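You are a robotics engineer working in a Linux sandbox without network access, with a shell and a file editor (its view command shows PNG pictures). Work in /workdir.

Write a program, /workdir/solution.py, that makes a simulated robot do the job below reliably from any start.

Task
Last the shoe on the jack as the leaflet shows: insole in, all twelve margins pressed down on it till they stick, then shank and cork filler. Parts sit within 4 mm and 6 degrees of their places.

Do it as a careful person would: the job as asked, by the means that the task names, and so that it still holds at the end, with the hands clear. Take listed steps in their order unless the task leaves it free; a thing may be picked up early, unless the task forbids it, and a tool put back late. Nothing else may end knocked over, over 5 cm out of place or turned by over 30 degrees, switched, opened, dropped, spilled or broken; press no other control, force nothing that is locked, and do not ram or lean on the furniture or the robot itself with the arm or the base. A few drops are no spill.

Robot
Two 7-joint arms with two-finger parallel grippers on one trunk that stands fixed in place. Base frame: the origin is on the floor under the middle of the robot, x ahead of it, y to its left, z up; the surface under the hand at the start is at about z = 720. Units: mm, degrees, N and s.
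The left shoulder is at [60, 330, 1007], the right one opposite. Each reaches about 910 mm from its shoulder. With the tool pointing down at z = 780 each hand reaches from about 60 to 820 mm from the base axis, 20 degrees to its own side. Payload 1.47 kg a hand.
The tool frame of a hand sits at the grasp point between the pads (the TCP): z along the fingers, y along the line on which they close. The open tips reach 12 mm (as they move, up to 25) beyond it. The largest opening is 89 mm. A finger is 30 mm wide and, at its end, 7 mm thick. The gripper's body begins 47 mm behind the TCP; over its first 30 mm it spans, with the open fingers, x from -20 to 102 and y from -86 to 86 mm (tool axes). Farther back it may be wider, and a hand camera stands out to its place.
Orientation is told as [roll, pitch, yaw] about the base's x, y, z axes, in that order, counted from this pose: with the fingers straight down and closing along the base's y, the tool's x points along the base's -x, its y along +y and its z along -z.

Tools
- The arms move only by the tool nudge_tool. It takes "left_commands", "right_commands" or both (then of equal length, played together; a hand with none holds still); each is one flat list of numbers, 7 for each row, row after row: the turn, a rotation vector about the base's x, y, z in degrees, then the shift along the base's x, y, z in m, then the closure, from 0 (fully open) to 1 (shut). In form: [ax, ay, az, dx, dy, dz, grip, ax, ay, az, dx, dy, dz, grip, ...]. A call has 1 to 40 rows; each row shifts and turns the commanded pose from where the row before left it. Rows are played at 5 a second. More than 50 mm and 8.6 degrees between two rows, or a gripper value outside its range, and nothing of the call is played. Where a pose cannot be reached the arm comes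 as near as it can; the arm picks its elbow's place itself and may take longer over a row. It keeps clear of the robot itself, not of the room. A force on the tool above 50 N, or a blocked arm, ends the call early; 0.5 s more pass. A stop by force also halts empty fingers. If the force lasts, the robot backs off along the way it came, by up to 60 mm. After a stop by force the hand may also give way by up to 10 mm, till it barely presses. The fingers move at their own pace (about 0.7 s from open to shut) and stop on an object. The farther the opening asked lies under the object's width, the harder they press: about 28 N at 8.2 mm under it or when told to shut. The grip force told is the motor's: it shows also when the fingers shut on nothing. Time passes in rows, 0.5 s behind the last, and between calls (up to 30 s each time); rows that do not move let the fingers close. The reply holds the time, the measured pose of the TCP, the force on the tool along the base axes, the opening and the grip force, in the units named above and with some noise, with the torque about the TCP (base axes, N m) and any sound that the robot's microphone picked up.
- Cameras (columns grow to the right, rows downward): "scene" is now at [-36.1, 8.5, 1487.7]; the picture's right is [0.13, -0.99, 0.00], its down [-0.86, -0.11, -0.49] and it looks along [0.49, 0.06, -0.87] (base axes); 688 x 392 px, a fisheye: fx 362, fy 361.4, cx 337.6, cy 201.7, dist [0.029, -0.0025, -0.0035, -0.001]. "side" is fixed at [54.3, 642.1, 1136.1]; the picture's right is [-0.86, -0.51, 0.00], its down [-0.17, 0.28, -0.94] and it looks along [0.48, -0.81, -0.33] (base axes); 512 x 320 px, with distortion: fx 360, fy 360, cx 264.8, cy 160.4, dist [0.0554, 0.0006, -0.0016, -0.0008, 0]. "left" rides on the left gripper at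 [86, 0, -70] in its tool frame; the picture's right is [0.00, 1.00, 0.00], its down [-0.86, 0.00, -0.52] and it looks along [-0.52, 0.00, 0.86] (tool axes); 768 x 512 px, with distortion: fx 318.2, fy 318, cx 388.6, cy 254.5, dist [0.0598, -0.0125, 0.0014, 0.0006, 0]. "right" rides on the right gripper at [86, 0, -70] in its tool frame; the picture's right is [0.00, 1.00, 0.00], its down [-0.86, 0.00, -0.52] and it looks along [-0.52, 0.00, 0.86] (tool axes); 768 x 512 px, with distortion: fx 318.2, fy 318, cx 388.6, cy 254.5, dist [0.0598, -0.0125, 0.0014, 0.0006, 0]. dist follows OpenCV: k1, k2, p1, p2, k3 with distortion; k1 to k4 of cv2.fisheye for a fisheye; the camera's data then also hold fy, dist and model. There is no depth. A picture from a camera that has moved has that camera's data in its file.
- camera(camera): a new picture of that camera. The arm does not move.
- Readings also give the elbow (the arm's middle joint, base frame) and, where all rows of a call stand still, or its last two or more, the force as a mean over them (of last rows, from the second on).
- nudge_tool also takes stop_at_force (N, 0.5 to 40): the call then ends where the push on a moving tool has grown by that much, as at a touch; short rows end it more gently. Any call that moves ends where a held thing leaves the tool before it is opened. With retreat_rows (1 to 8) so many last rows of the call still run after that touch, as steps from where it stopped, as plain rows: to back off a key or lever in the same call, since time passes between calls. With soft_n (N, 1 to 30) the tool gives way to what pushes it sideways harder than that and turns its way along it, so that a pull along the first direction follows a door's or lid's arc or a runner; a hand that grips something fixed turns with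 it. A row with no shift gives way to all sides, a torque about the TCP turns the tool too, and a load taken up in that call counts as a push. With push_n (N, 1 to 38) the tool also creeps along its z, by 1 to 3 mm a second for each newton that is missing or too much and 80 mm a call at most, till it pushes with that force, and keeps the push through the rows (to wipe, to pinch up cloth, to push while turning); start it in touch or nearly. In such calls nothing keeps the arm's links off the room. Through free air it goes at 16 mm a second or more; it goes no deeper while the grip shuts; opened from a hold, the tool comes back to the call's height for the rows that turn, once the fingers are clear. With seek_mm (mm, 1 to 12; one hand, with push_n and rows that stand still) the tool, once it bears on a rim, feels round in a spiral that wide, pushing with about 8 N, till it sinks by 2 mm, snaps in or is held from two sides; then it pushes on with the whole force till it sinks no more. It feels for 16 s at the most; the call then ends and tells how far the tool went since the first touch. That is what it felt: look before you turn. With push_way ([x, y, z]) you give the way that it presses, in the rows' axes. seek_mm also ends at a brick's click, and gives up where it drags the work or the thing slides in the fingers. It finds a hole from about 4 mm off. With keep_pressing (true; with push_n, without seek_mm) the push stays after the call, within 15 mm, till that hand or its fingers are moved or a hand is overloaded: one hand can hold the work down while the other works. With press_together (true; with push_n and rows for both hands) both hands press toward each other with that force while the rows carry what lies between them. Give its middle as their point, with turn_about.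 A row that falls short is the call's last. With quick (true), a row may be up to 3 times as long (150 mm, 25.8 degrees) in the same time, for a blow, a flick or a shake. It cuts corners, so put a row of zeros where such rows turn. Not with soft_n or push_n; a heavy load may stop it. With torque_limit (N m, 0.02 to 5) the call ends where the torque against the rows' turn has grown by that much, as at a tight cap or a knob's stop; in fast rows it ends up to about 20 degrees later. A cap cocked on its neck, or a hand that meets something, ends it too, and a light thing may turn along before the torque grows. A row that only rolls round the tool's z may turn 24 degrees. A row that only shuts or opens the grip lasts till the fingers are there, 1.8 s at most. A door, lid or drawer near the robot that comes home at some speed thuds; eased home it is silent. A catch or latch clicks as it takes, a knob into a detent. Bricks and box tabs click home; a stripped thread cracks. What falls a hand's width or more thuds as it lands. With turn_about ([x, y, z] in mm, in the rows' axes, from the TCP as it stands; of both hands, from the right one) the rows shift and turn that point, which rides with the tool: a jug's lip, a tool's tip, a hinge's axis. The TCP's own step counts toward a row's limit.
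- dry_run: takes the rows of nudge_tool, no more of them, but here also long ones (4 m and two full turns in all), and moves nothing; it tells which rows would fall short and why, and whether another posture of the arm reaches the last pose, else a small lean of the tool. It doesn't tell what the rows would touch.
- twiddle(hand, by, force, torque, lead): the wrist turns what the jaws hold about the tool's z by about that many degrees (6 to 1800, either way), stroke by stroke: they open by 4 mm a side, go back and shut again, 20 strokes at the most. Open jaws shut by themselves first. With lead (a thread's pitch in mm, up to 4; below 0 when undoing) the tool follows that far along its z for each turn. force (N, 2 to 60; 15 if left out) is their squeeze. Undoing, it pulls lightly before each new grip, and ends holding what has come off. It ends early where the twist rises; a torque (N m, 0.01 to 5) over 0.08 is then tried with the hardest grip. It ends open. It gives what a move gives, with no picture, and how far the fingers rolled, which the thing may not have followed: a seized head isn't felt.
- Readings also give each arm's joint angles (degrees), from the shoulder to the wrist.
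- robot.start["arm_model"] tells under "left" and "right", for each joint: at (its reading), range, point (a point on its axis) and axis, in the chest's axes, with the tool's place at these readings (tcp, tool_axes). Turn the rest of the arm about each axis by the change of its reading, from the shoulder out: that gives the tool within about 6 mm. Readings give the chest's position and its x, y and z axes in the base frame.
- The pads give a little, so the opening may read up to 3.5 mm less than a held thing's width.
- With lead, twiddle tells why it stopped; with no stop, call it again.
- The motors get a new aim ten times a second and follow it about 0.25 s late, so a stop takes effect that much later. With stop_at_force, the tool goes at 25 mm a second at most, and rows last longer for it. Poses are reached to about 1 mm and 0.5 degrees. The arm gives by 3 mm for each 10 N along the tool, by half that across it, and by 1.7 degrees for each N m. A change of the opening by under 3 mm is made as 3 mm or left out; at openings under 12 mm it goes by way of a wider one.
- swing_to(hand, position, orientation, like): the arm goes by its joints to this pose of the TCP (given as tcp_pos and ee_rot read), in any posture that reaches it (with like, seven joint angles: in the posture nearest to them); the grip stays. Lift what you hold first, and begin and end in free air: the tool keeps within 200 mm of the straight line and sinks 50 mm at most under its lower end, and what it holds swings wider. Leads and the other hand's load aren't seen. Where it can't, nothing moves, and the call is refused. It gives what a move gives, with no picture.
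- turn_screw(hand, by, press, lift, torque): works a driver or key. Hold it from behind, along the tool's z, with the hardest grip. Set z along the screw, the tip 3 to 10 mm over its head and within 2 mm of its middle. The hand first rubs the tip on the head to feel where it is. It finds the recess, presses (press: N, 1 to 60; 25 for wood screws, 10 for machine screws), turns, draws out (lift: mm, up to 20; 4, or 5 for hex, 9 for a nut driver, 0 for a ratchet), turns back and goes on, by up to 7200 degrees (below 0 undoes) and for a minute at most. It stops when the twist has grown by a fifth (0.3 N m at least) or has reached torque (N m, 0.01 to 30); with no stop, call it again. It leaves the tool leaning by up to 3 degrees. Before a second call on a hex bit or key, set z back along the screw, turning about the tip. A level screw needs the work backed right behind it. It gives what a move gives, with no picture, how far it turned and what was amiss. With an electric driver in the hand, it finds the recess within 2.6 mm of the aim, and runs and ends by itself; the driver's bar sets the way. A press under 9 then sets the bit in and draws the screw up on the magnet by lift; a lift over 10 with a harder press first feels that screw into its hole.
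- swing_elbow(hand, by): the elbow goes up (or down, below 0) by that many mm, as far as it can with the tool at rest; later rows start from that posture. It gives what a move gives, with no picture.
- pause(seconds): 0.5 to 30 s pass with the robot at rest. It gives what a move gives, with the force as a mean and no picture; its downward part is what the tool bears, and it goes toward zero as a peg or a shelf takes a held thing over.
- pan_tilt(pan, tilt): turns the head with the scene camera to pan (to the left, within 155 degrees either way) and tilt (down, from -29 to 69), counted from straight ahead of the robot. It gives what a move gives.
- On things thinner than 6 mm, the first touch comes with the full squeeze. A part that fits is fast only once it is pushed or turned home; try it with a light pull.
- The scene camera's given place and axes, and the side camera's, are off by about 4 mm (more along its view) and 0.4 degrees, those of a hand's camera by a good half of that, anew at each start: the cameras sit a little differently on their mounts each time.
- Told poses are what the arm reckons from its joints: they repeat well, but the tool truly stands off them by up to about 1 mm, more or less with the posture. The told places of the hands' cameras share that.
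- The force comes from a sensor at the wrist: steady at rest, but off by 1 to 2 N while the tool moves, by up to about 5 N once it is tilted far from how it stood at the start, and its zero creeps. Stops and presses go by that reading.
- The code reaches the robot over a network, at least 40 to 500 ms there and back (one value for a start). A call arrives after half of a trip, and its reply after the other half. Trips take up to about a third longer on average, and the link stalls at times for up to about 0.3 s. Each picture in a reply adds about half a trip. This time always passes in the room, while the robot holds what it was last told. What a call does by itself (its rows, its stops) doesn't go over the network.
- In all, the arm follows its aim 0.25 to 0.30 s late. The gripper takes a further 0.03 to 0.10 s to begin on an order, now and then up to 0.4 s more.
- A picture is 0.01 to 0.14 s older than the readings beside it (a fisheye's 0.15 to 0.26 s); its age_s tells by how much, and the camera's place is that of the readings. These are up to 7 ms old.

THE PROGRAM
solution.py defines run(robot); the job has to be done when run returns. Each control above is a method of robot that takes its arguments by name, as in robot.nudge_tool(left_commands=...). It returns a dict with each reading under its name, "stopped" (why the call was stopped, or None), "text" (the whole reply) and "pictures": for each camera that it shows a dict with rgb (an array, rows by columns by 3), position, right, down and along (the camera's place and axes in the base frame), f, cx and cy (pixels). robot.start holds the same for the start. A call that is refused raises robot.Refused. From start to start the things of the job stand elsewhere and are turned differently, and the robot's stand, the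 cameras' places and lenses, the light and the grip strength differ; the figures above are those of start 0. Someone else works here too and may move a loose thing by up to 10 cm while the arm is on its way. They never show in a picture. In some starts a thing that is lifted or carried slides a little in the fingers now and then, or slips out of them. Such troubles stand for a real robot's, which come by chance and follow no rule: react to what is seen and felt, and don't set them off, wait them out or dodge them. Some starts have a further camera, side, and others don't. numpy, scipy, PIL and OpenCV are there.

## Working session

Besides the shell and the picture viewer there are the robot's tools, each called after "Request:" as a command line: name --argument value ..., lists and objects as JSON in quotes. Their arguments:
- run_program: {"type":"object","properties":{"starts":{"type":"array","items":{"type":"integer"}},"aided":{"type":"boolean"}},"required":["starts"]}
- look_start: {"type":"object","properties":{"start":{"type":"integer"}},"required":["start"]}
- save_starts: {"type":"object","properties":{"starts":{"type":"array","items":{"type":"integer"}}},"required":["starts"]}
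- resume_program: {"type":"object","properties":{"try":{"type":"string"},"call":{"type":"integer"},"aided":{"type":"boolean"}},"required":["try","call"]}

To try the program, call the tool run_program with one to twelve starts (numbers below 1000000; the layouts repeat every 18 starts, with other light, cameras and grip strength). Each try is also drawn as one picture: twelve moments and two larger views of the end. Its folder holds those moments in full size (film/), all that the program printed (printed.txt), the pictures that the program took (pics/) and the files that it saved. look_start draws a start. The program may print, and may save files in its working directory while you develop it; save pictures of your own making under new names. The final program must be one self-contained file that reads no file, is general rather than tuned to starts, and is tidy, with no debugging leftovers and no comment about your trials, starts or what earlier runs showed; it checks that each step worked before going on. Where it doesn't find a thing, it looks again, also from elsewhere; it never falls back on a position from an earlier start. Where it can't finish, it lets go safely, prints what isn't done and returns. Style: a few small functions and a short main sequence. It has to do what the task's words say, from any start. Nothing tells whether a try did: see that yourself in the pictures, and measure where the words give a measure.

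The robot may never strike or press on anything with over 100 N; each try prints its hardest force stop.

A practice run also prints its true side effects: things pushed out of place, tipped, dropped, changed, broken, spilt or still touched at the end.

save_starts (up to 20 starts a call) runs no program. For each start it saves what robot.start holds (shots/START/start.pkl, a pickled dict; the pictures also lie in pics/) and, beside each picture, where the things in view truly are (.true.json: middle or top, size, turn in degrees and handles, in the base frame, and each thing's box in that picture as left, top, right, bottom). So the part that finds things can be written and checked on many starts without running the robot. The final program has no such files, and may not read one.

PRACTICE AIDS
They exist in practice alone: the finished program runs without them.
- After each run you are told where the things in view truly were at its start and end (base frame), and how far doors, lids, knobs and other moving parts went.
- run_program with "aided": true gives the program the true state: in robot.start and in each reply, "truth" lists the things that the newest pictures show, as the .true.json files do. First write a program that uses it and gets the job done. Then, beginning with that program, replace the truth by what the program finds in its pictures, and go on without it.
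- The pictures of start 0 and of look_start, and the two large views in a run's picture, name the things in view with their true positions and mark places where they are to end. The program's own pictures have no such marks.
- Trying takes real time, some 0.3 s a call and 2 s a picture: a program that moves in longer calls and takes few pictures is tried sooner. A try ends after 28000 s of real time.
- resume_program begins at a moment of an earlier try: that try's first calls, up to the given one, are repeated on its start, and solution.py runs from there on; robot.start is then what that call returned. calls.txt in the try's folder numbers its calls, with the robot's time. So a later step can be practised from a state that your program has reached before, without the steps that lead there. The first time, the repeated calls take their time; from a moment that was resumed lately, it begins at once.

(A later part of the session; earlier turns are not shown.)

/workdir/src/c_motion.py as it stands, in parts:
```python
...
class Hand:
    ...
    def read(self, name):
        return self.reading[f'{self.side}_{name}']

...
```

View /tmp/a.png

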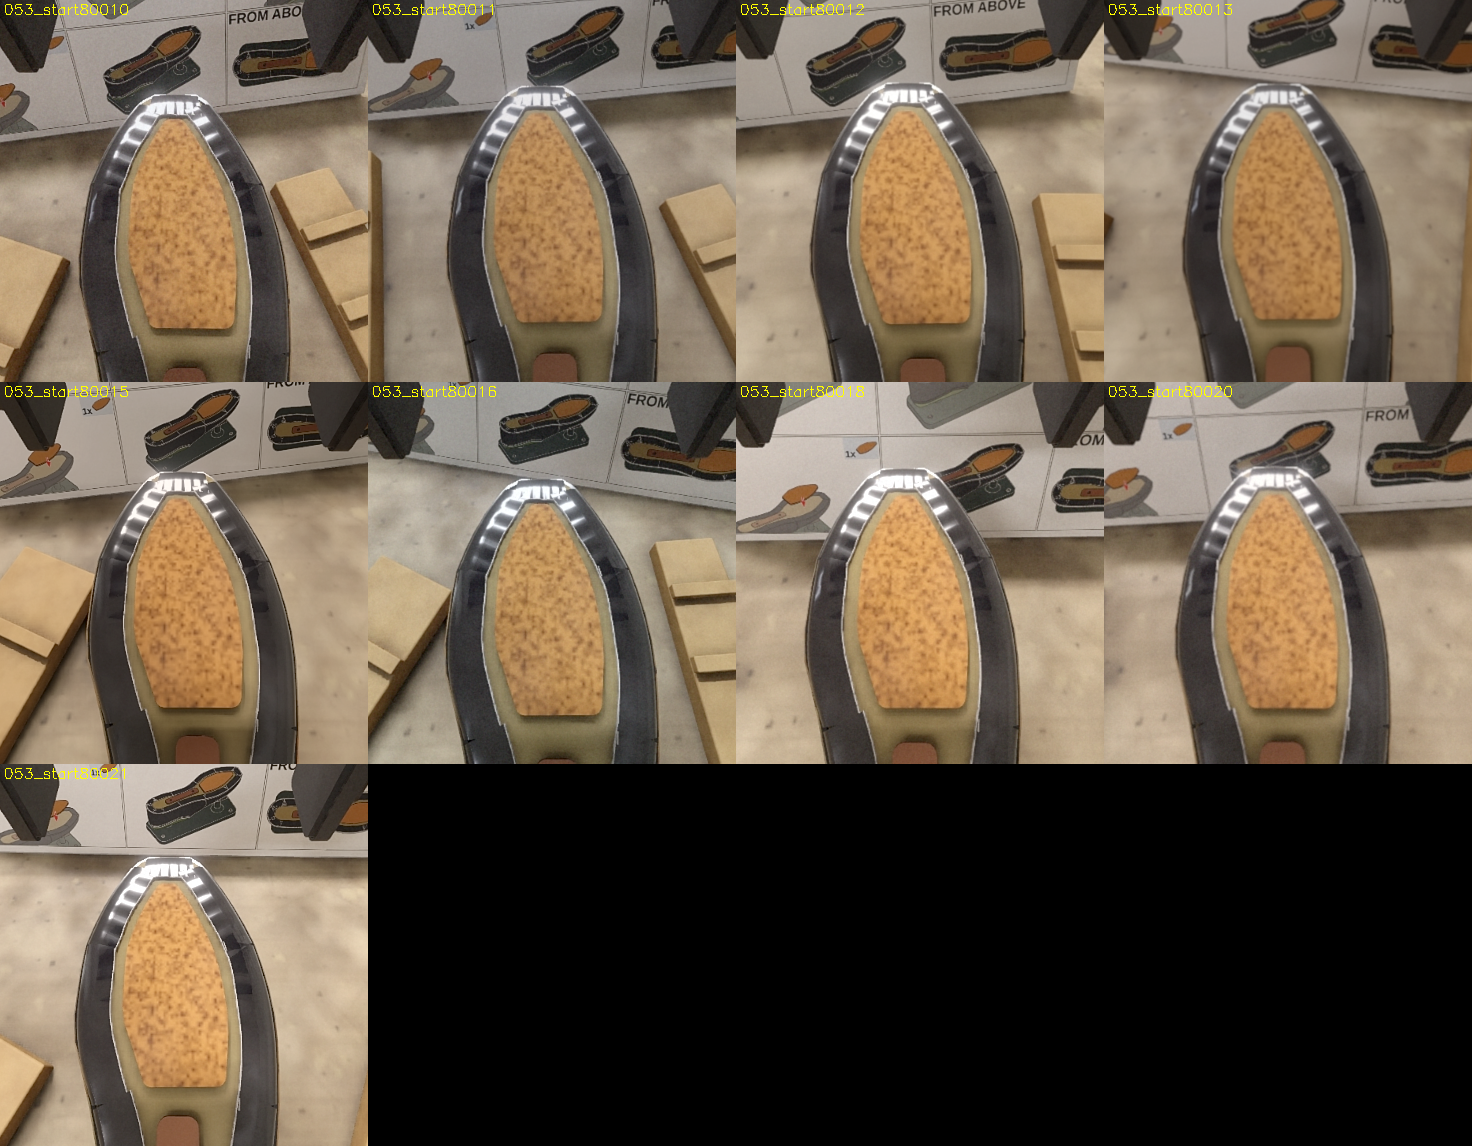

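Request:
run_program --starts '[80014,80017,80019,80022,80023,80024,80025,80026,80027]' --aided false

```text
start 80014: the program ran to its end; ended at 428 s after 252 calls; force stops 0; side effects: none; picture: runs/054_start80014/film.png
truly, at the start (base frame, mm): riveted insole board middle [496.0, 140.0, 754.0], turned 27.0 degrees; wooden shank middle [529.0, -75.0, 752.0], turned -21.0 degrees; cork filler middle [666.0, -129.0, 752.0], turned -21.0 degrees; jack shoe inner heel corner margin middle [434.0, 56.0, 847.0], turned to 102.0 degrees (shut 0.0, open 102.0); jack shoe inner quarter margin middle [479.0, 60.0, 847.0], turned to 102.0 degrees (shut 0.0, open 102.0); jack shoe heel back margin middle [416.0, 25.0, 847.0], turned to 102.0 degrees (shut 0.0, open 102.0); jack shoe inner waist margin middle [543.0, 58.0, 848.0], turned to 102.0 degrees (shut 0.0, open 102.0); jack shoe outer heel corner margin middle [434.0, -5.0, 847.0], turned to 102.0 degrees (shut 0.0, open 102.0); jack shoe outer quarter margin middle [478.0, -11.0, 846.0], turned to 102.0 degrees (shut 0.0, open 102.0); jack shoe inner ball margin middle [612.0, 72.0, 849.0], turned to 102.0 degrees (shut 0.0, open 102.0); jack shoe outer waist margin middle [543.0, -15.0, 847.0], turned to 102.0 degrees (shut 0.0, open 102.0); jack shoe outer ball margin middle [614.0, -24.0, 848.0], turned to 102.0 degrees (shut 0.0, open 102.0); jack shoe inner toe margin middle [675.0, 64.0, 847.0], turned to 102.0 degrees (shut 0.0, open 102.0); insole rest middle [496.0, 141.0, 735.0], turned 27.0 degrees; jack shoe outer toe margin middle [675.0, -8.0, 847.0], turned to 102.0 degrees (shut 0.0, open 102.0); jack shoe toe tip margin middle [708.0, 28.0, 846.0], turned to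 102.0 degrees (shut 0.0, open 102.0)
truly, at the end (base frame, mm): riveted insole board middle [563.0, 25.0, 838.0], turned -1.0 degrees; wooden shank middle [527.0, 24.0, 839.0], turned -1.0 degrees; cork filler middle [635.0, 24.0, 839.0], turned 0.0 degrees; jack shoe inner heel corner margin middle [441.0, 43.0, 839.0], turned to 0.5 degrees (shut 0.0, open 102.0); jack shoe inner quarter margin middle [478.0, 46.0, 839.0], turned to 0.5 degrees (shut 0.0, open 102.0); jack shoe heel back margin middle [430.0, 25.0, 839.0], turned to 0.5 degrees (shut 0.0, open 102.0); jack shoe outer heel corner margin middle [441.0, 7.0, 839.0], turned to 0.5 degrees (shut 0.0, open 102.0); insole rest middle [496.0, 141.0, 735.0], turned 27.0 degrees; jack shoe inner waist margin middle [544.0, 43.0, 839.0], turned to 0.5 degrees (shut 0.0, open 102.0); jack shoe outer quarter margin middle [479.0, 2.0, 839.0], turned to 0.5 degrees (shut 0.0, open 102.0)
truly, parts that move: jack shoe inner heel corner margin turns from 0 (shut) to 102 (open) degrees: 102 at the start, -0 to 102 on the way, 0.5 at the end; jack shoe inner quarter margin turns from 0 (shut) to 102 (open) degrees: 102 at the start, -0 to 102 on the way, 0.5 at the end; jack shoe heel back margin turns from 0 (shut) to 102 (open) degrees: 102 at the start, -0 to 102 on the way, 0.5 at the end; jack shoe inner waist margin turns from 0 (shut) to 102 (open) degrees: 102 at the start, -0 to 114.9 on the way, 0.5 at the end; jack shoe outer heel corner margin turns from 0 (shut) to 102 (open) degrees: 102 at the start, -0 to 102 on the way, 0.5 at the end; jack shoe outer quarter margin turns from 0 (shut) to 102 (open) degrees: 102 at the start, -0 to 102 on the way, 0.5 at the end; jack shoe inner ball margin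 turns from 0 (shut) to 102 (open) degrees: 102 at the start, -0 to 102 on the way, 0.5 at the end; jack shoe outer waist margin turns from 0 (shut) to 102 (open) degrees: 102 at the start, -0 to 115.1 on the way, 0.5 at the end

start 80017: the program ran to its end; ended at 475 s after 251 calls; force stops 0; side effects: none; picture: runs/054_start80017/film.png
truly, at the start (base frame, mm): riveted insole board middle [731.0, 107.0, 754.0], turned -30.0 degrees; wooden shank middle [475.0, -101.0, 752.0], turned -16.0 degrees; cork filler middle [616.0, -143.0, 752.0], turned -16.0 degrees; jack shoe heel back margin middle [524.0, 77.0, 847.0], turned to 102.0 degrees (shut 0.0, open 102.0); jack shoe inner heel corner margin middle [558.0, 86.0, 847.0], turned to 102.0 degrees (shut 0.0, open 102.0); jack shoe outer heel corner margin middle [515.0, 43.0, 847.0], turned to 102.0 degrees (shut 0.0, open 102.0); jack shoe inner quarter margin middle [593.0, 57.0, 847.0], turned to 102.0 degrees (shut 0.0, open 102.0); jack shoe outer quarter margin middle [543.0, 7.0, 846.0], turned to 102.0 degrees (shut 0.0, open 102.0); jack shoe inner waist margin middle [637.0, 10.0, 848.0], turned to 102.0 degrees (shut 0.0, open 102.0); jack shoe outer waist margin middle [585.0, -41.0, 847.0], turned to 102.0 degrees (shut 0.0, open 102.0); jack shoe outer ball margin middle [629.0, -98.0, 848.0], turned to 102.0 degrees (shut 0.0, open 102.0); jack shoe inner ball margin middle [696.0, -28.0, 849.0], turned to 102.0 degrees (shut 0.0, open 102.0); jack shoe outer toe margin middle [684.0, -130.0, 847.0], turned to 102.0 degrees (shut 0.0, open 102.0); filler rest middle [552.0, -124.0, 735.0], turned -16.0 degrees; insole rest middle [731.0, 107.0, 735.0], turned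 -30.0 degrees; jack shoe inner toe margin middle [735.0, -79.0, 847.0], turned to 102.0 degrees (shut 0.0, open 102.0)
truly, at the end (base frame, mm): riveted insole board middle [626.0, -26.0, 838.0], turned -45.0 degrees; wooden shank middle [599.0, -1.0, 839.0], turned -45.0 degrees; cork filler middle [678.0, -78.0, 839.0], turned -44.0 degrees; jack shoe heel back margin middle [534.0, 67.0, 839.0], turned to 0.6 degrees (shut 0.0, open 102.0); jack shoe inner heel corner margin middle [554.0, 73.0, 839.0], turned to 0.5 degrees (shut 0.0, open 102.0); jack shoe outer heel corner margin middle [528.0, 47.0, 839.0], turned to 0.5 degrees (shut 0.0, open 102.0); filler rest middle [538.0, -140.0, 735.0], turned -18.0 degrees
truly, parts that move: jack shoe heel back margin turns from 0 (shut) to 102 (open) degrees: 102 at the start, -0 to 102 on the way, 0.6 at the end; jack shoe inner heel corner margin turns from 0 (shut) to 102 (open) degrees: 102 at the start, -0 to 102 on the way, 0.5 at the end; jack shoe outer heel corner margin turns from 0 (shut) to 102 (open) degrees: 102 at the start, -0 to 104.8 on the way, 0.5 at the end; jack shoe inner quarter margin turns from 0 (shut) to 102 (open) degrees: 102 at the start, -0 to 102 on the way, 0.5 at the end; jack shoe outer quarter margin turns from 0 (shut) to 102 (open) degrees: 102 at the start, -0 to 102 on the way, 0.5 at the end; jack shoe inner waist margin turns from 0 (shut) to 102 (open) degrees: 102 at the start, -0 to 102 on the way, 0.5 at the end; jack shoe outer waist margin turns from 0 (shut) to 102 (open) degrees: 102 at the start, -0 to 102 on the way, 0.5 at the end; jack shoe outer ball margin turns from 0 (shut) to 102 (open) degrees: 102 at the start, -0 to 102 on the way, 0.5 at the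 end

start 80019: the program ran to its end; ended at 376 s after 232 calls; force stops 0; side effects: none; picture: runs/054_start80019/film.png
truly, at the start (base frame, mm): riveted insole board middle [591.0, 155.0, 754.0], turned -25.0 degrees; wooden shank middle [511.0, -79.0, 752.0], turned -33.0 degrees; cork filler middle [635.0, -160.0, 752.0], turned -33.0 degrees; jack shoe outer heel corner margin middle [434.0, -5.0, 847.0], turned to 102.0 degrees (shut 0.0, open 102.0); jack shoe outer quarter margin middle [478.0, -11.0, 846.0], turned to 102.0 degrees (shut 0.0, open 102.0); jack shoe outer waist margin middle [543.0, -15.0, 847.0], turned to 102.0 degrees (shut 0.0, open 102.0); jack shoe heel back margin middle [416.0, 25.0, 847.0], turned to 102.0 degrees (shut 0.0, open 102.0); jack shoe inner heel corner margin middle [434.0, 56.0, 847.0], turned to 102.0 degrees (shut 0.0, open 102.0); jack shoe inner quarter margin middle [479.0, 60.0, 847.0], turned to 102.0 degrees (shut 0.0, open 102.0); jack shoe outer ball margin middle [614.0, -24.0, 848.0], turned to 102.0 degrees (shut 0.0, open 102.0); jack shoe inner waist margin middle [543.0, 58.0, 848.0], turned to 102.0 degrees (shut 0.0, open 102.0); filler rest middle [579.0, -123.0, 735.0], turned -33.0 degrees; jack shoe outer toe margin middle [675.0, -8.0, 847.0], turned to 102.0 degrees (shut 0.0, open 102.0); jack shoe inner ball margin middle [612.0, 72.0, 849.0], turned to 102.0 degrees (shut 0.0, open 102.0); jack shoe inner toe margin middle [675.0, 64.0, 847.0], turned to 102.0 degrees (shut 0.0, open 102.0); jack shoe toe tip margin middle [708.0, 28.0, 846.0], turned to 102.0 degrees (shut 0.0, open 102.0)
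truly, at the end (base frame, mm): riveted insole board middle [562.0, 25.0, 838.0], turned -1.0 degrees; wooden shank middle [525.0, 22.0, 842.0], turned 1.0 degrees; cork filler middle [635.0, 25.0, 839.0], turned 0.0 degrees; jack shoe inner heel corner margin middle [441.0, 43.0, 839.0], turned to 0.5 degrees (shut 0.0, open 102.0); jack shoe inner quarter margin middle [478.0, 46.0, 839.0], turned to 0.5 degrees (shut 0.0, open 102.0); jack shoe heel back margin middle [430.0, 25.0, 839.0], turned to 0.5 degrees (shut 0.0, open 102.0); jack shoe outer heel corner margin middle [441.0, 7.0, 839.0], turned to 0.5 degrees (shut 0.0, open 102.0); jack shoe inner waist margin middle [544.0, 43.0, 839.0], turned to 0.5 degrees (shut 0.0, open 102.0); jack shoe outer quarter margin middle [479.0, 2.0, 839.0], turned to 0.5 degrees (shut 0.0, open 102.0)
truly, parts that move: jack shoe outer heel corner margin turns from 0 (shut) to 102 (open) degrees: 102 at the start, -0 to 102 on the way, 0.5 at the end; jack shoe outer quarter margin turns from 0 (shut) to 102 (open) degrees: 102 at the start, -0 to 102 on the way, 0.5 at the end; jack shoe outer waist margin turns from 0 (shut) to 102 (open) degrees: 102 at the start, -0 to 115.7 on the way, 0.5 at the end; jack shoe heel back margin turns from 0 (shut) to 102 (open) degrees: 102 at the start, -0 to 102 on the way, 0.5 at the end; jack shoe inner heel corner margin turns from 0 (shut) to 102 (open) degrees: 102 at the start, -0 to 102 on the way, 0.5 at the end; jack shoe inner quarter margin turns from 0 (shut) to 102 (open) degrees: 102 at the start, -0 to 102 on the way, 0.5 at the end; jack shoe outer ball margin turns from 0 (shut) to 102 (open) degrees: 102 at the start, -0 to 102 on the way, 0.5 at the end; jack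 shoe inner waist margin turns from 0 (shut) to 102 (open) degrees: 102 at the start, -0 to 117 on the way, 0.5 at the end

start 80022: the program ran to its end; ended at 368 s after 233 calls; force stops 0; side effects: none; picture: runs/054_start80022/film.png
truly, at the start (base frame, mm): riveted insole board middle [586.0, 17.0, 754.0], turned -38.0 degrees; wooden shank middle [361.0, -118.0, 752.0], turned -22.0 degrees; cork filler middle [497.0, -174.0, 752.0], turned -22.0 degrees; jack shoe heel back margin middle [453.0, 6.0, 847.0], turned to 102.0 degrees (shut 0.0, open 102.0); jack shoe outer heel corner margin middle [445.0, -28.0, 847.0], turned to 102.0 degrees (shut 0.0, open 102.0); jack shoe inner heel corner margin middle [488.0, 15.0, 847.0], turned to 102.0 degrees (shut 0.0, open 102.0); jack shoe outer quarter margin middle [472.0, -63.0, 846.0], turned to 102.0 degrees (shut 0.0, open 102.0); jack shoe inner quarter margin middle [522.0, -14.0, 847.0], turned to 102.0 degrees (shut 0.0, open 102.0); jack shoe outer ball margin middle [559.0, -168.0, 848.0], turned to 102.0 degrees (shut 0.0, open 102.0); jack shoe outer toe margin middle [613.0, -201.0, 847.0], turned to 102.0 degrees (shut 0.0, open 102.0); jack shoe outer waist margin middle [515.0, -111.0, 847.0], turned to 102.0 degrees (shut 0.0, open 102.0); jack shoe inner waist margin middle [566.0, -61.0, 848.0], turned to 102.0 degrees (shut 0.0, open 102.0); jack shoe toe tip margin middle [662.0, -198.0, 846.0], turned to 102.0 degrees (shut 0.0, open 102.0); jack shoe inner toe margin middle [664.0, -149.0, 847.0], turned to 102.0 degrees (shut 0.0, open 102.0); jack shoe inner ball margin middle [625.0, -99.0, 849.0], turned to 102.0 degrees (shut 0.0, open 102.0);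 filler rest middle [435.0, -149.0, 735.0], turned -22.0 degrees
truly, at the end (base frame, mm): riveted insole board middle [555.0, -96.0, 838.0], turned -45.0 degrees; wooden shank middle [528.0, -72.0, 839.0], turned -45.0 degrees; cork filler middle [608.0, -148.0, 839.0], turned -45.0 degrees; jack shoe outer ball margin middle [569.0, -158.0, 839.0], turned to 0.5 degrees (shut 0.0, open 102.0); jack shoe outer waist margin middle [525.0, -103.0, 839.0], turned to 0.5 degrees (shut 0.0, open 102.0); filler rest middle [428.0, -156.0, 735.0], turned -21.0 degrees; jack shoe outer toe margin middle [617.0, -189.0, 839.0], turned to 0.5 degrees (shut 0.0, open 102.0); jack shoe outer quarter margin middle [481.0, -55.0, 839.0], turned to 0.5 degrees (shut 0.0, open 102.0); jack shoe outer heel corner margin middle [458.0, -24.0, 839.0], turned to 0.5 degrees (shut 0.0, open 102.0); jack shoe inner waist margin middle [557.0, -72.0, 839.0], turned to 0.5 degrees (shut 0.0, open 102.0); jack shoe toe tip margin middle [653.0, -189.0, 839.0], turned to 0.5 degrees (shut 0.0, open 102.0); jack shoe heel back margin middle [463.0, -4.0, 839.0], turned to 0.5 degrees (shut 0.0, open 102.0); jack shoe inner ball margin middle [617.0, -112.0, 839.0], turned to 0.5 degrees (shut 0.0, open 102.0); jack shoe inner quarter margin middle [512.0, -22.0, 839.0], turned to 0.5 degrees (shut 0.0, open 102.0); jack shoe inner toe margin middle [652.0, -155.0, 839.0], turned to 0.5 degrees (shut 0.0, open 102.0); jack shoe inner heel corner margin middle [483.0, 2.0, 839.0], turned to 0.5 degrees (shut 0.0, open 102.0)
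truly, parts that move: jack shoe heel back margin turns from 0 (shut) to 102 (open) degrees: 102 at the start, -0 to 102 on the way, 0.5 at the end; jack shoe outer heel corner margin turns from 0 (shut) to 102 (open) degrees: 102 at the start, -0 to 102.7 on the way, 0.5 at the end; jack shoe inner heel corner margin turns from 0 (shut) to 102 (open) degrees: 102 at the start, -0 to 102.5 on the way, 0.5 at the end; jack shoe outer quarter margin turns from 0 (shut) to 102 (open) degrees: 102 at the start, -0 to 102 on the way, 0.5 at the end; jack shoe inner quarter margin turns from 0 (shut) to 102 (open) degrees: 102 at the start, -0 to 102 on the way, 0.5 at the end; jack shoe outer ball margin turns from 0 (shut) to 102 (open) degrees: 102 at the start, -0 to 102 on the way, 0.5 at the end; jack shoe outer toe margin turns from 0 (shut) to 102 (open) degrees: 102 at the start, -0 to 102 on the way, 0.5 at the end; jack shoe outer waist margin turns from 0 (shut) to 102 (open) degrees: 102 at the start, -0 to 102 on the way, 0.5 at the end

start 80023: the program ran to its end; ended at 397 s after 240 calls; force stops 0; side effects: none; picture: runs/054_start80023/film.png
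truly, at the start (base frame, mm): riveted insole board middle [372.0, 64.0, 754.0], turned -3.0 degrees; wooden shank middle [262.0, -201.0, 752.0], turned -6.0 degrees; cork filler middle [408.0, -217.0, 752.0], turned -6.0 degrees; jack shoe inner toe margin middle [525.0, 14.0, 847.0], turned to 102.0 degrees (shut 0.0, open 102.0); jack shoe inner ball margin middle [462.0, 22.0, 849.0], turned to 102.0 degrees (shut 0.0, open 102.0); jack shoe toe tip margin middle [558.0, -22.0, 846.0], turned to 102.0 degrees (shut 0.0, open 102.0); jack shoe outer toe margin middle [525.0, -58.0, 847.0], turned to 102.0 degrees (shut 0.0, open 102.0); jack shoe outer ball margin middle [464.0, -74.0, 848.0], turned to 102.0 degrees (shut 0.0, open 102.0); jack shoe inner waist margin middle [393.0, 8.0, 848.0], turned to 102.0 degrees (shut 0.0, open 102.0); jack shoe outer waist margin middle [393.0, -65.0, 847.0], turned to 102.0 degrees (shut 0.0, open 102.0); jack shoe inner quarter margin middle [329.0, 9.0, 847.0], turned to 102.0 degrees (shut 0.0, open 102.0); jack shoe outer quarter margin middle [328.0, -61.0, 846.0], turned to 102.0 degrees (shut 0.0, open 102.0); jack shoe inner heel corner margin middle [284.0, 6.0, 847.0], turned to 102.0 degrees (shut 0.0, open 102.0); jack shoe outer heel corner margin middle [284.0, -55.0, 847.0], turned to 102.0 degrees (shut 0.0, open 102.0); jack shoe heel back margin middle [266.0, -25.0, 847.0], turned to 102.0 degrees (shut 0.0, open 102.0); lasting leaflet middle [738.0, 17.0, 853.0], turned -89.0 degrees
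truly, at the end (base frame, mm): riveted insole board middle [412.0, -24.0, 838.0], turned 0.0 degrees; wooden shank middle [374.0, -26.0, 839.0], turned 0.0 degrees; cork filler middle [484.0, -25.0, 839.0], turned 1.0 degrees; filler rest middle [342.0, -209.0, 735.0], turned -6.0 degrees; jack shoe outer quarter margin middle [329.0, -48.0, 839.0], turned to 0.5 degrees (shut 0.0, open 102.0); jack shoe outer waist margin middle [394.0, -52.0, 839.0], turned to 0.5 degrees (shut 0.0, open 102.0); jack shoe outer heel corner margin middle [291.0, -43.0, 839.0], turned to 0.5 degrees (shut 0.0, open 102.0); jack shoe outer ball margin middle [464.0, -59.0, 839.0], turned to 0.5 degrees (shut 0.0, open 102.0); jack shoe heel back margin middle [280.0, -25.0, 839.0], turned to 0.5 degrees (shut 0.0, open 102.0); lasted black shoe middle [515.0, 590.0, 786.0], turned -90.0 degrees; jack shoe inner heel corner margin middle [291.0, -7.0, 839.0], turned to 0.5 degrees (shut 0.0, open 102.0); jack shoe inner quarter margin middle [328.0, -4.0, 839.0], turned to 0.5 degrees (shut 0.0, open 102.0); jack shoe inner waist margin middle [394.0, -7.0, 839.0], turned to 0.5 degrees (shut 0.0, open 102.0); jack shoe outer toe margin middle [520.0, -47.0, 839.0], turned to 0.5 degrees (shut 0.0, open 102.0); jack shoe inner ball margin middle [465.0, 7.0, 839.0], turned to 0.5 degrees (shut 0.0, open 102.0); soling cradle middle [515.0, 590.0, 754.0], turned -90.0 degrees
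truly, parts that move: jack shoe inner toe margin turns from 0 (shut) to 102 (open) degrees: 102 at the start, -0 to 102 on the way, 0.5 at the end; jack shoe inner ball margin turns from 0 (shut) to 102 (open) degrees: 102 at the start, -0 to 102 on the way, 0.5 at the end; jack shoe toe tip margin turns from 0 (shut) to 102 (open) degrees: 102 at the start, -0 to 102 on the way, 0.5 at the end; jack shoe outer toe margin turns from 0 (shut) to 102 (open) degrees: 102 at the start, -0 to 102 on the way, 0.5 at the end; jack shoe outer ball margin turns from 0 (shut) to 102 (open) degrees: 102 at the start, -0 to 102 on the way, 0.5 at the end; jack shoe inner waist margin turns from 0 (shut) to 102 (open) degrees: 102 at the start, -0 to 102 on the way, 0.5 at the end; jack shoe outer waist margin turns from 0 (shut) to 102 (open) degrees: 102 at the start, -0 to 102 on the way, 0.5 at the end; jack shoe inner quarter margin turns from 0 (shut) to 102 (open) degrees: 102 at the start, -0 to 102 on the way, 0.5 at the end

start 80024: the program ran to its end; ended at 348 s after 216 calls; force stops 0; side effects: none; picture: runs/054_start80024/film.png
truly, at the start (base frame, mm): riveted insole board middle [457.0, 43.0, 754.0], turned -7.0 degrees; wooden shank middle [365.0, -178.0, 752.0], turned -26.0 degrees; cork filler middle [497.0, -244.0, 752.0], turned -26.0 degrees; jack shoe inner quarter margin middle [379.0, -41.0, 847.0], turned to 102.0 degrees (shut 0.0, open 102.0); jack shoe inner waist margin middle [443.0, -42.0, 848.0], turned to 102.0 degrees (shut 0.0, open 102.0); jack shoe inner heel corner margin middle [334.0, -44.0, 847.0], turned to 102.0 degrees (shut 0.0, open 102.0); jack shoe inner ball margin middle [512.0, -28.0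, 849.0], turned to 102.0 degrees (shut 0.0, open 102.0); jack shoe heel back margin middle [316.0, -75.0, 847.0], turned to 102.0 degrees (shut 0.0, open 102.0); jack shoe outer quarter margin middle [379.0, -111.0, 846.0], turned to 102.0 degrees (shut 0.0, open 102.0); jack shoe outer heel corner margin middle [334.0, -105.0, 847.0], turned to 102.0 degrees (shut 0.0, open 102.0); jack shoe outer waist margin middle [443.0, -115.0, 847.0], turned to 102.0 degrees (shut 0.0, open 102.0); jack shoe inner toe margin middle [575.0, -36.0, 847.0], turned to 102.0 degrees (shut 0.0, open 102.0); jack shoe outer ball margin middle [514.0, -124.0, 848.0], turned to 102.0 degrees (shut 0.0, open 102.0); jack shoe outer toe margin middle [575.0, -108.0, 847.0], turned to 102.0 degrees (shut 0.0, open 102.0); jack shoe toe tip margin middle [608.0, -72.0, 846.0], turned to 102.0 degrees (shut 0.0, open 102.0); insole rest middle [457.0, 44.0, 735.0], turned -7.0 degrees
truly, at the end (base frame, mm): riveted insole board middle [465.0, -74.0, 838.0], turned 0.0 degrees; wooden shank middle [427.0, -76.0, 839.0], turned 0.0 degrees; cork filler middle [536.0, -76.0, 839.0], turned -1.0 degrees; jack shoe outer quarter margin middle [379.0, -98.0, 839.0], turned to 0.5 degrees (shut 0.0, open 102.0); jack shoe outer heel corner margin middle [341.0, -93.0, 839.0], turned to 0.5 degrees (shut 0.0, open 102.0); jack shoe outer waist margin middle [444.0, -102.0, 839.0], turned to 0.5 degrees (shut 0.0, open 102.0); jack shoe heel back margin middle [330.0, -75.0, 839.0], turned to 0.5 degrees (shut 0.0, open 102.0); jack shoe inner heel corner margin middle [341.0, -57.0, 839.0], turned to 0.5 degrees (shut 0.0, open 102.0); filler rest middle [437.0, -214.0, 735.0], turned -26.0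 degrees; jack shoe inner quarter margin middle [378.0, -54.0, 839.0], turned to 0.5 degrees (shut 0.0, open 102.0); jack shoe outer ball margin middle [514.0, -109.0, 839.0], turned to 0.5 degrees (shut 0.0, open 102.0); jack shoe inner waist margin middle [444.0, -57.0, 839.0], turned to 0.6 degrees (shut 0.0, open 102.0); lasted black shoe middle [565.0, 540.0, 786.0], turned -90.0 degrees; jack shoe outer toe margin middle [570.0, -97.0, 839.0], turned to 0.5 degrees (shut 0.0, open 102.0); jack shoe inner ball margin middle [515.0, -43.0, 839.0], turned to 0.5 degrees (shut 0.0, open 102.0); soling cradle middle [565.0, 540.0, 754.0], turned -90.0 degrees
truly, parts that move: jack shoe inner quarter margin turns from 0 (shut) to 102 (open) degrees: 102 at the start, -0 to 102 on the way, 0.5 at the end; jack shoe inner waist margin turns from 0 (shut) to 102 (open) degrees: 102 at the start, -0 to 113.4 on the way, 0.6 at the end; jack shoe inner heel corner margin turns from 0 (shut) to 102 (open) degrees: 102 at the start, -0 to 102 on the way, 0.5 at the end; jack shoe inner ball margin turns from 0 (shut) to 102 (open) degrees: 102 at the start, -0 to 102 on the way, 0.5 at the end; jack shoe heel back margin turns from 0 (shut) to 102 (open) degrees: 102 at the start, -0 to 102 on the way, 0.5 at the end; jack shoe outer quarter margin turns from 0 (shut) to 102 (open) degrees: 102 at the start, -0 to 102 on the way, 0.5 at the end; jack shoe outer heel corner margin turns from 0 (shut) to 102 (open) degrees: 102 at the start, -0 to 102 on the way, 0.5 at the end; jack shoe outer waist margin turns from 0 (shut) to 102 (open) degrees: 102 at the start, -0 to 114.9 on the way, 0.5 at the end

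start 80025: the program ran to its end; ended at 384 s after 240 calls; force stops 0; side effects: none; picture: runs/054_start80025/film.png
truly, at the start (base frame, mm): riveted insole board middle [417.0, 131.0, 754.0], turned 6.0 degrees; wooden shank middle [397.0, -172.0, 752.0], turned -16.0 degrees; cork filler middle [538.0, -214.0, 752.0], turned -16.0 degrees; jack shoe outer ball margin middle [514.0, -124.0, 848.0], turned to 102.0 degrees (shut 0.0, open 102.0); jack shoe inner ball margin middle [512.0, -28.0, 849.0], turned to 102.0 degrees (shut 0.0, open 102.0); jack shoe inner waist margin middle [443.0, -43.0, 848.0], turned to 102.0 degrees (shut 0.0, open 102.0); jack shoe inner quarter margin middle [379.0, -41.0, 847.0], turned to 102.0 degrees (shut 0.0, open 102.0); jack shoe outer toe margin middle [575.0, -109.0, 847.0], turned to 102.0 degrees (shut 0.0, open 102.0); jack shoe inner heel corner margin middle [334.0, -44.0, 847.0], turned to 102.0 degrees (shut 0.0, open 102.0); jack shoe inner toe margin middle [575.0, -36.0, 847.0], turned to 102.0 degrees (shut 0.0, open 102.0); jack shoe outer waist margin middle [443.0, -115.0, 847.0], turned to 102.0 degrees (shut 0.0, open 102.0); jack shoe toe tip margin middle [608.0, -72.0, 846.0], turned to 102.0 degrees (shut 0.0, open 102.0); jack shoe heel back margin middle [316.0, -75.0, 847.0], turned to 102.0 degrees (shut 0.0, open 102.0); insole rest middle [417.0, 132.0, 735.0], turned 6.0 degrees; jack shoe outer quarter margin middle [378.0, -111.0, 846.0], turned to 102.0 degrees (shut 0.0, open 102.0); filler rest middle [474.0, -195.0, 735.0], turned -16.0 degrees
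truly, at the end (base frame, mm): riveted insole board middle [461.0, -75.0, 838.0], turned -1.0 degrees; wooden shank middle [424.0, -77.0, 839.0], turned 0.0 degrees; cork filler middle [535.0, -74.0, 840.0], turned -1.0 degrees; jack shoe outer quarter margin middle [379.0, -99.0, 839.0], turned to 0.5 degrees (shut 0.0, open 102.0); jack shoe outer heel corner margin middle [341.0, -93.0, 839.0], turned to 0.5 degrees (shut 0.0, open 102.0); jack shoe outer waist margin middle [444.0, -102.0, 839.0], turned to 0.5 degrees (shut 0.0, open 102.0); jack shoe heel back margin middle [330.0, -75.0, 839.0], turned to 0.5 degrees (shut 0.0, open 102.0); jack shoe inner heel corner margin middle [341.0, -57.0, 839.0], turned to 0.5 degrees (shut 0.0, open 102.0); jack shoe inner quarter margin middle [378.0, -54.0, 839.0], turned to 0.5 degrees (shut 0.0, open 102.0); jack shoe outer ball margin middle [514.0, -110.0, 839.0], turned to 0.5 degrees (shut 0.0, open 102.0); jack shoe inner waist margin middle [444.0, -57.0, 839.0], turned to 0.5 degrees (shut 0.0, open 102.0); filler rest middle [476.0, -200.0, 735.0], turned -16.0 degrees; insole rest middle [417.0, 132.0, 735.0], turned 6.0 degrees; lasted black shoe middle [565.0, 540.0, 786.0], turned -90.0 degrees; jack shoe outer toe margin middle [570.0, -97.0, 839.0], turned to 0.5 degrees (shut 0.0, open 102.0); jack shoe inner ball margin middle [515.0, -43.0, 839.0], turned to 0.5 degrees (shut 0.0, open 102.0)
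truly, parts that move: jack shoe outer ball margin turns from 0 (shut) to 102 (open) degrees: 102 at the start, -0 to 102 on the way, 0.5 at the end; jack shoe inner ball margin turns from 0 (shut) to 102 (open) degrees: 102 at the start, -0 to 102 on the way, 0.5 at the end; jack shoe inner waist margin turns from 0 (shut) to 102 (open) degrees: 102 at the start, -0 to 115.7 on the way, 0.5 at the end; jack shoe inner quarter margin turns from 0 (shut) to 102 (open) degrees: 102 at the start, -0 to 102 on the way, 0.5 at the end; jack shoe outer toe margin turns from 0 (shut) to 102 (open) degrees: 102 at the start, -0 to 102 on the way, 0.5 at the end; jack shoe inner heel corner margin turns from 0 (shut) to 102 (open) degrees: 102 at the start, -0 to 102 on the way, 0.5 at the end; jack shoe inner toe margin turns from 0 (shut) to 102 (open) degrees: 102 at the start, -0 to 102 on the way, 0.5 at the end; jack shoe outer waist margin turns from 0 (shut) to 102 (open) degrees: 102 at the start, -0 to 117.1 on the way, 0.5 at the end

start 80026: the program ran to its end; ended at 379 s after 216 calls; force stops 0; side effects: none; picture: runs/054_start80026/film.png
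truly, at the start (base frame, mm): riveted insole board middle [516.0, 160.0, 754.0], turned 16.0 degrees; wooden shank middle [429.0, -146.0, 752.0], turned -24.0 degrees; cork filler middle [563.0, -207.0, 752.0], turned -24.0 degrees; jack shoe outer heel corner margin middle [384.0, -55.0, 847.0], turned to 102.0 degrees (shut 0.0, open 102.0); jack shoe inner heel corner margin middle [384.0, 6.0, 847.0], turned to 102.0 degrees (shut 0.0, open 102.0); jack shoe outer quarter margin middle [428.0, -61.0, 846.0], turned to 102.0 degrees (shut 0.0, open 102.0); jack shoe inner quarter margin middle [429.0, 9.0, 847.0], turned to 102.0 degrees (shut 0.0, open 102.0); jack shoe heel back margin middle [366.0, -25.0, 847.0], turned to 102.0 degrees (shut 0.0, open 102.0); jack shoe inner waist margin middle [493.0, 7.0, 848.0], turned to 102.0 degrees (shut 0.0, open 102.0); jack shoe outer waist margin middle [493.0, -65.0, 847.0], turned to 102.0 degrees (shut 0.0, open 102.0); jack shoe inner ball margin middle [562.0, 22.0, 849.0], turned to 102.0 degrees (shut 0.0, open 102.0); jack shoe outer ball margin middle [564.0, -74.0, 848.0], turned to 102.0 degrees (shut 0.0, open 102.0); jack shoe inner toe margin middle [625.0, 14.0, 847.0], turned to 102.0 degrees (shut 0.0, open 102.0); jack shoe outer toe margin middle [625.0, -59.0, 847.0], turned to 102.0 degrees (shut 0.0, open 102.0); filler rest middle [502.0, -179.0, 735.0], turned -24.0 degrees; insole rest middle [516.0, 161.0, 735.0], turned 16.0 degrees
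truly, at the end (base frame, mm): riveted insole board middle [511.0, -26.0, 838.0], turned -1.0 degrees; wooden shank middle [475.0, -27.0, 839.0], turned -1.0 degrees; cork filler middle [583.0, -26.0, 839.0], turned -1.0 degrees; jack shoe outer heel corner margin middle [391.0, -43.0, 839.0], turned to 0.5 degrees (shut 0.0, open 102.0); jack shoe outer quarter margin middle [429.0, -49.0, 839.0], turned to 0.5 degrees (shut 0.0, open 102.0); jack shoe heel back margin middle [380.0, -25.0, 839.0], turned to 0.5 degrees (shut 0.0, open 102.0); jack shoe outer waist margin middle [494.0, -52.0, 839.0], turned to 0.5 degrees (shut 0.0, open 102.0); filler rest middle [502.0, -179.0, 735.0], turned -24.0 degrees; jack shoe inner heel corner margin middle [391.0, -7.0, 839.0], turned to 0.5 degrees (shut 0.0, open 102.0); insole rest middle [516.0, 161.0, 735.0], turned 16.0 degrees; jack shoe inner quarter margin middle [428.0, -4.0, 839.0], turned to 0.5 degrees (shut 0.0, open 102.0); jack shoe outer ball margin middle [564.0, -60.0, 839.0], turned to 0.5 degrees (shut 0.0, open 102.0); jack shoe inner waist margin middle [494.0, -7.0, 839.0], turned to 0.5 degrees (shut 0.0, open 102.0)
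truly, parts that move: jack shoe outer heel corner margin turns from 0 (shut) to 102 (open) degrees: 102 at the start, -0 to 102 on the way, 0.5 at the end; jack shoe inner heel corner margin turns from 0 (shut) to 102 (open) degrees: 102 at the start, -0 to 102 on the way, 0.5 at the end; jack shoe outer quarter margin turns from 0 (shut) to 102 (open) degrees: 102 at the start, -0 to 102 on the way, 0.5 at the end; jack shoe inner quarter margin turns from 0 (shut) to 102 (open) degrees: 102 at the start, -0 to 102 on the way, 0.5 at the end; jack shoe heel back margin turns from 0 (shut) to 102 (open) degrees: 102 at the start, -0 to 102 on the way, 0.5 at the end; jack shoe inner waist margin turns from 0 (shut) to 102 (open) degrees: 102 at the start, -0 to 105.7 on the way, 0.5 at the end; jack shoe outer waist margin turns from 0 (shut) to 102 (open) degrees: 102 at the start, -0 to 104.9 on the way, 0.5 at the end; jack shoe inner ball margin turns from 0 (shut) to 102 (open) degrees: 102 at the start, -0 to 102 on the way, 0.5 at the end

start 80027: the program ran to its end; ended at 357 s after 217 calls; force stops 0; side effects: none; picture: runs/054_start80027/film.png
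truly, at the start (base frame, mm): riveted insole board middle [445.0, 53.0, 754.0], turned -6.0 degrees; wooden shank middle [330.0, -318.0, 752.0], turned 14.0 degrees; cork filler middle [473.0, -283.0, 752.0], turned 14.0 degrees; jack shoe outer waist margin middle [443.0, -165.0, 847.0], turned to 102.0 degrees (shut 0.0, open 102.0); jack shoe outer quarter margin middle [379.0, -161.0, 846.0], turned to 102.0 degrees (shut 0.0, open 102.0); jack shoe inner ball margin middle [512.0, -78.0, 849.0], turned to 102.0 degrees (shut 0.0, open 102.0); jack shoe inner waist margin middle [443.0, -92.0, 848.0], turned to 102.0 degrees (shut 0.0, open 102.0); jack shoe outer ball margin middle [514.0, -174.0, 848.0], turned to 102.0 degrees (shut 0.0, open 102.0); jack shoe outer heel corner margin middle [334.0, -155.0, 847.0], turned to 102.0 degrees (shut 0.0, open 102.0); jack shoe inner quarter margin middle [379.0, -91.0, 847.0], turned to 102.0 degrees (shut 0.0, open 102.0); jack shoe inner toe margin middle [575.0, -86.0, 847.0], turned to 102.0 degrees (shut 0.0, open 102.0); jack shoe inner heel corner margin middle [334.0, -94.0, 847.0], turned to 102.0 degrees (shut 0.0, open 102.0); jack shoe heel back margin middle [316.0, -125.0, 847.0], turned to 102.0 degrees (shut 0.0, open 102.0); filler rest middle [408.0, -298.0, 735.0], turned 14.0 degrees; jack shoe outer toe margin middle [575.0, -158.0, 847.0], turned to 102.0 degrees (shut 0.0, open 102.0); jack shoe toe tip margin middle [608.0, -122.0, 846.0], turned to 102.0 degrees (shut 0.0, open 102.0)
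truly, at the end (base frame, mm): riveted insole board middle [462.0, -125.0, 838.0], turned 0.0 degrees; wooden shank middle [424.0, -127.0, 839.0], turned 0.0 degrees; cork filler middle [534.0, -126.0, 839.0], turned 0.0 degrees; jack shoe outer heel corner margin middle [341.0, -143.0, 839.0], turned to 0.5 degrees (shut 0.0, open 102.0); jack shoe outer quarter margin middle [379.0, -148.0, 839.0], turned to 0.5 degrees (shut 0.0, open 102.0); jack shoe heel back margin middle [330.0, -125.0, 839.0], turned to 0.5 degrees (shut 0.0, open 102.0); jack shoe outer waist margin middle [444.0, -152.0, 839.0], turned to 0.5 degrees (shut 0.0, open 102.0); jack shoe inner heel corner margin middle [341.0, -107.0, 839.0], turned to 0.5 degrees (shut 0.0, open 102.0); jack shoe inner quarter margin middle [378.0, -104.0, 839.0], turned to 0.5 degrees (shut 0.0, open 102.0); filler rest middle [408.0, -299.0, 735.0], turned 14.0 degrees; jack shoe outer ball margin middle [514.0, -159.0, 839.0], turned to 0.5 degrees (shut 0.0, open 102.0); jack shoe inner waist margin middle [444.0, -107.0, 839.0], turned to 0.5 degrees (shut 0.0, open 102.0); lasted black shoe middle [565.0, 490.0, 786.0], turned -90.0 degrees; jack shoe outer toe margin middle [570.0, -147.0, 839.0], turned to 0.5 degrees (shut 0.0, open 102.0); jack shoe inner ball margin middle [515.0, -93.0, 839.0], turned to 0.5 degrees (shut 0.0, open 102.0); jack shoe inner toe margin middle [570.0, -98.0, 839.0], turned to 0.5 degrees (shut 0.0, open 102.0)
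truly, parts that move: jack shoe outer waist margin turns from 0 (shut) to 102 (open) degrees: 102 at the start, -0 to 108.8 on the way, 0.5 at the end; jack shoe outer quarter margin turns from 0 (shut) to 102 (open) degrees: 102 at the start, -0 to 102 on the way, 0.5 at the end; jack shoe inner ball margin turns from 0 (shut) to 102 (open) degrees: 102 at the start, -0 to 102 on the way, 0.5 at the end; jack shoe inner waist margin turns from 0 (shut) to 102 (open) degrees: 102 at the start, -0 to 109.9 on the way, 0.5 at the end; jack shoe outer ball margin turns from 0 (shut) to 102 (open) degrees: 102 at the start, -0 to 102 on the way, 0.5 at the end; jack shoe outer heel corner margin turns from 0 (shut) to 102 (open) degrees: 102 at the start, -0 to 102 on the way, 0.5 at the end; jack shoe inner quarter margin turns from 0 (shut) to 102 (open) degrees: 102 at the start, -0 to 102 on the way, 0.5 at the end; jack shoe inner toe margin turns from 0 (shut) to 102 (open) degrees: 102 at the start, -0 to 102 on the way, 0.5 at the end
```

```bash
cd /workdir; cat runs/054_*/printed.txt | wc -c; python3 - <<'EOF'
import cv2,glob,numpy as np,re
P=sorted(glob.glob('runs/054_start80019/pics/*right.png'))
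print([p.split('/')[-1][:3] for p in P])
Q=P[-11:-7]
ims=[cv2.resize(cv2.rotate(cv2.imread(p),cv2.ROTATE_180)[200:512,300:470],None,fx=2,fy=2,interpolation=cv2.INTER_CUBIC) for p in Q]
cv2.imwrite('/tmp/b.png',np.hstack(ims)); print(Q)
for name in('shank','cork filler'):
    R=[];Z=[]
    for f in sorted(glob.glob('runs/04[012]_*/log.txt')+glob.glob('runs/052_*/log.txt')+glob.glob('runs/03[349]_*/log.txt')):
        t=open(f).read()
        if f'put {name} True' not in t: continue
        t=t[t.rindex(f'put {name} True'):]; t=t[:t.index('settle')]
        z=re.findall(r't [\d.]+ \w+ \[[^\]]*, ([\d.]+)\].*w 0.0',t[:t.index(' rub ')])
        r=re.findall(rf'refit {name} \[([^\]]*)\]',t)
        R.append([float(v) for v in r[0].split()]); Z.append((float(z[-1]),int(f.split('start')[1].split('/')[0])%18,len(r)))
    R=np.array(R);np.set_printoptions(precision=1,suppress=True,linewidth=200)
    print(name,len(R),'mean',R.mean(0),'sd',R.std(0),'min',R.min(0),'max',R.max(0))
    print(' '.join(f'{z}/{l}'+('*'*(n-1)) for z,l,n in sorted(Z)))
EOF
```

```text
0
['000', '010', '013', '017', '103', '134', '173', '176', '182', '185', '190', '196', '198', '201', '204', '216', '226', '233', '236', '240', '246', '248', '251', '253', '266']
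['runs/054_start80019/pics/204_right.png', 'runs/054_start80019/pics/216_right.png', 'runs/054_start80019/pics/226_right.png', 'runs/054_start80019/pics/233_right.png']
shank 56 mean [ 0.4  0.4 -0.7 -0.   0.1 -0.4] sd [0.5 0.3 0.5 0.2 0.3 0.2] min [-0.9 -0.3 -2.  -0.6 -0.5 -0.9] max [1.4 1.  0.2 0.5 0.9 0.1]
863.9/0 864.3/2 864.4/9 864.4/12 864.6/8 864.6/10 864.6/11 864.6/16 864.7/7 864.7/12 864.7/13 864.9/5 864.9/7 864.9/7 864.9/12 865.0/3 865.0/4 865.0/4 865.0/7 865.0/7 865.0/9 865.0/12 865.0/12 865.1/4 865.1/5 865.1/9 865.1/10 865.1/11 865.1/12 865.2/1 865.2/3 865.2/4 865.2/4 865.2/6 865.2/8 865.2/9 865.2/13 865.3/5 865.3/10 865.4/1 865.4/2 865.4/7 865.4/17 865.4/17 865.5/0 865.5/2 865.5/13 865.5/16 865.6/7 865.6/8 865.6/15 865.8/0 865.8/8 865.8/13 865.8/14 866.2/6
cork filler 56 mean [-0.5 -0.3 -0.9  0.1 -0.6  1.6] sd [0.5 0.6 0.6 0.5 0.4 0.7] min [-2.1 -1.4 -2.  -1.4 -1.4 -0.3] max [0.5 1.3 0.7 1.2 0.2 3.4]
864.3/2 864.3/9 864.4/12 864.6/7 864.6/11 864.7/0 864.7/12 864.8/5 864.8/7 864.8/10 864.8/13 864.9/4 864.9/16 865.0/4 865.0/4 865.0/5 865.0/7 865.0/7 865.0/7* 865.0/9 865.1/9 865.1/12 865.1/12 865.1/17 865.2/3 865.2/4 865.2/12 865.3/1 865.3/3 865.3/4* 865.3/11 865.4/5 865.4/7 865.4/8 865.4/9* 865.4/12 865.4/13 865.4/13 865.5/0 865.5/10 865.5/16 865.6/1 865.6/2 865.6/7 865.6/14* 865.6/17 865.7/15 865.8/13 866.0/8* 866.1/0 866.4/6 866.6/8* 866.8/6 866.8/10**** 867.0/2* 867.1/8*
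```

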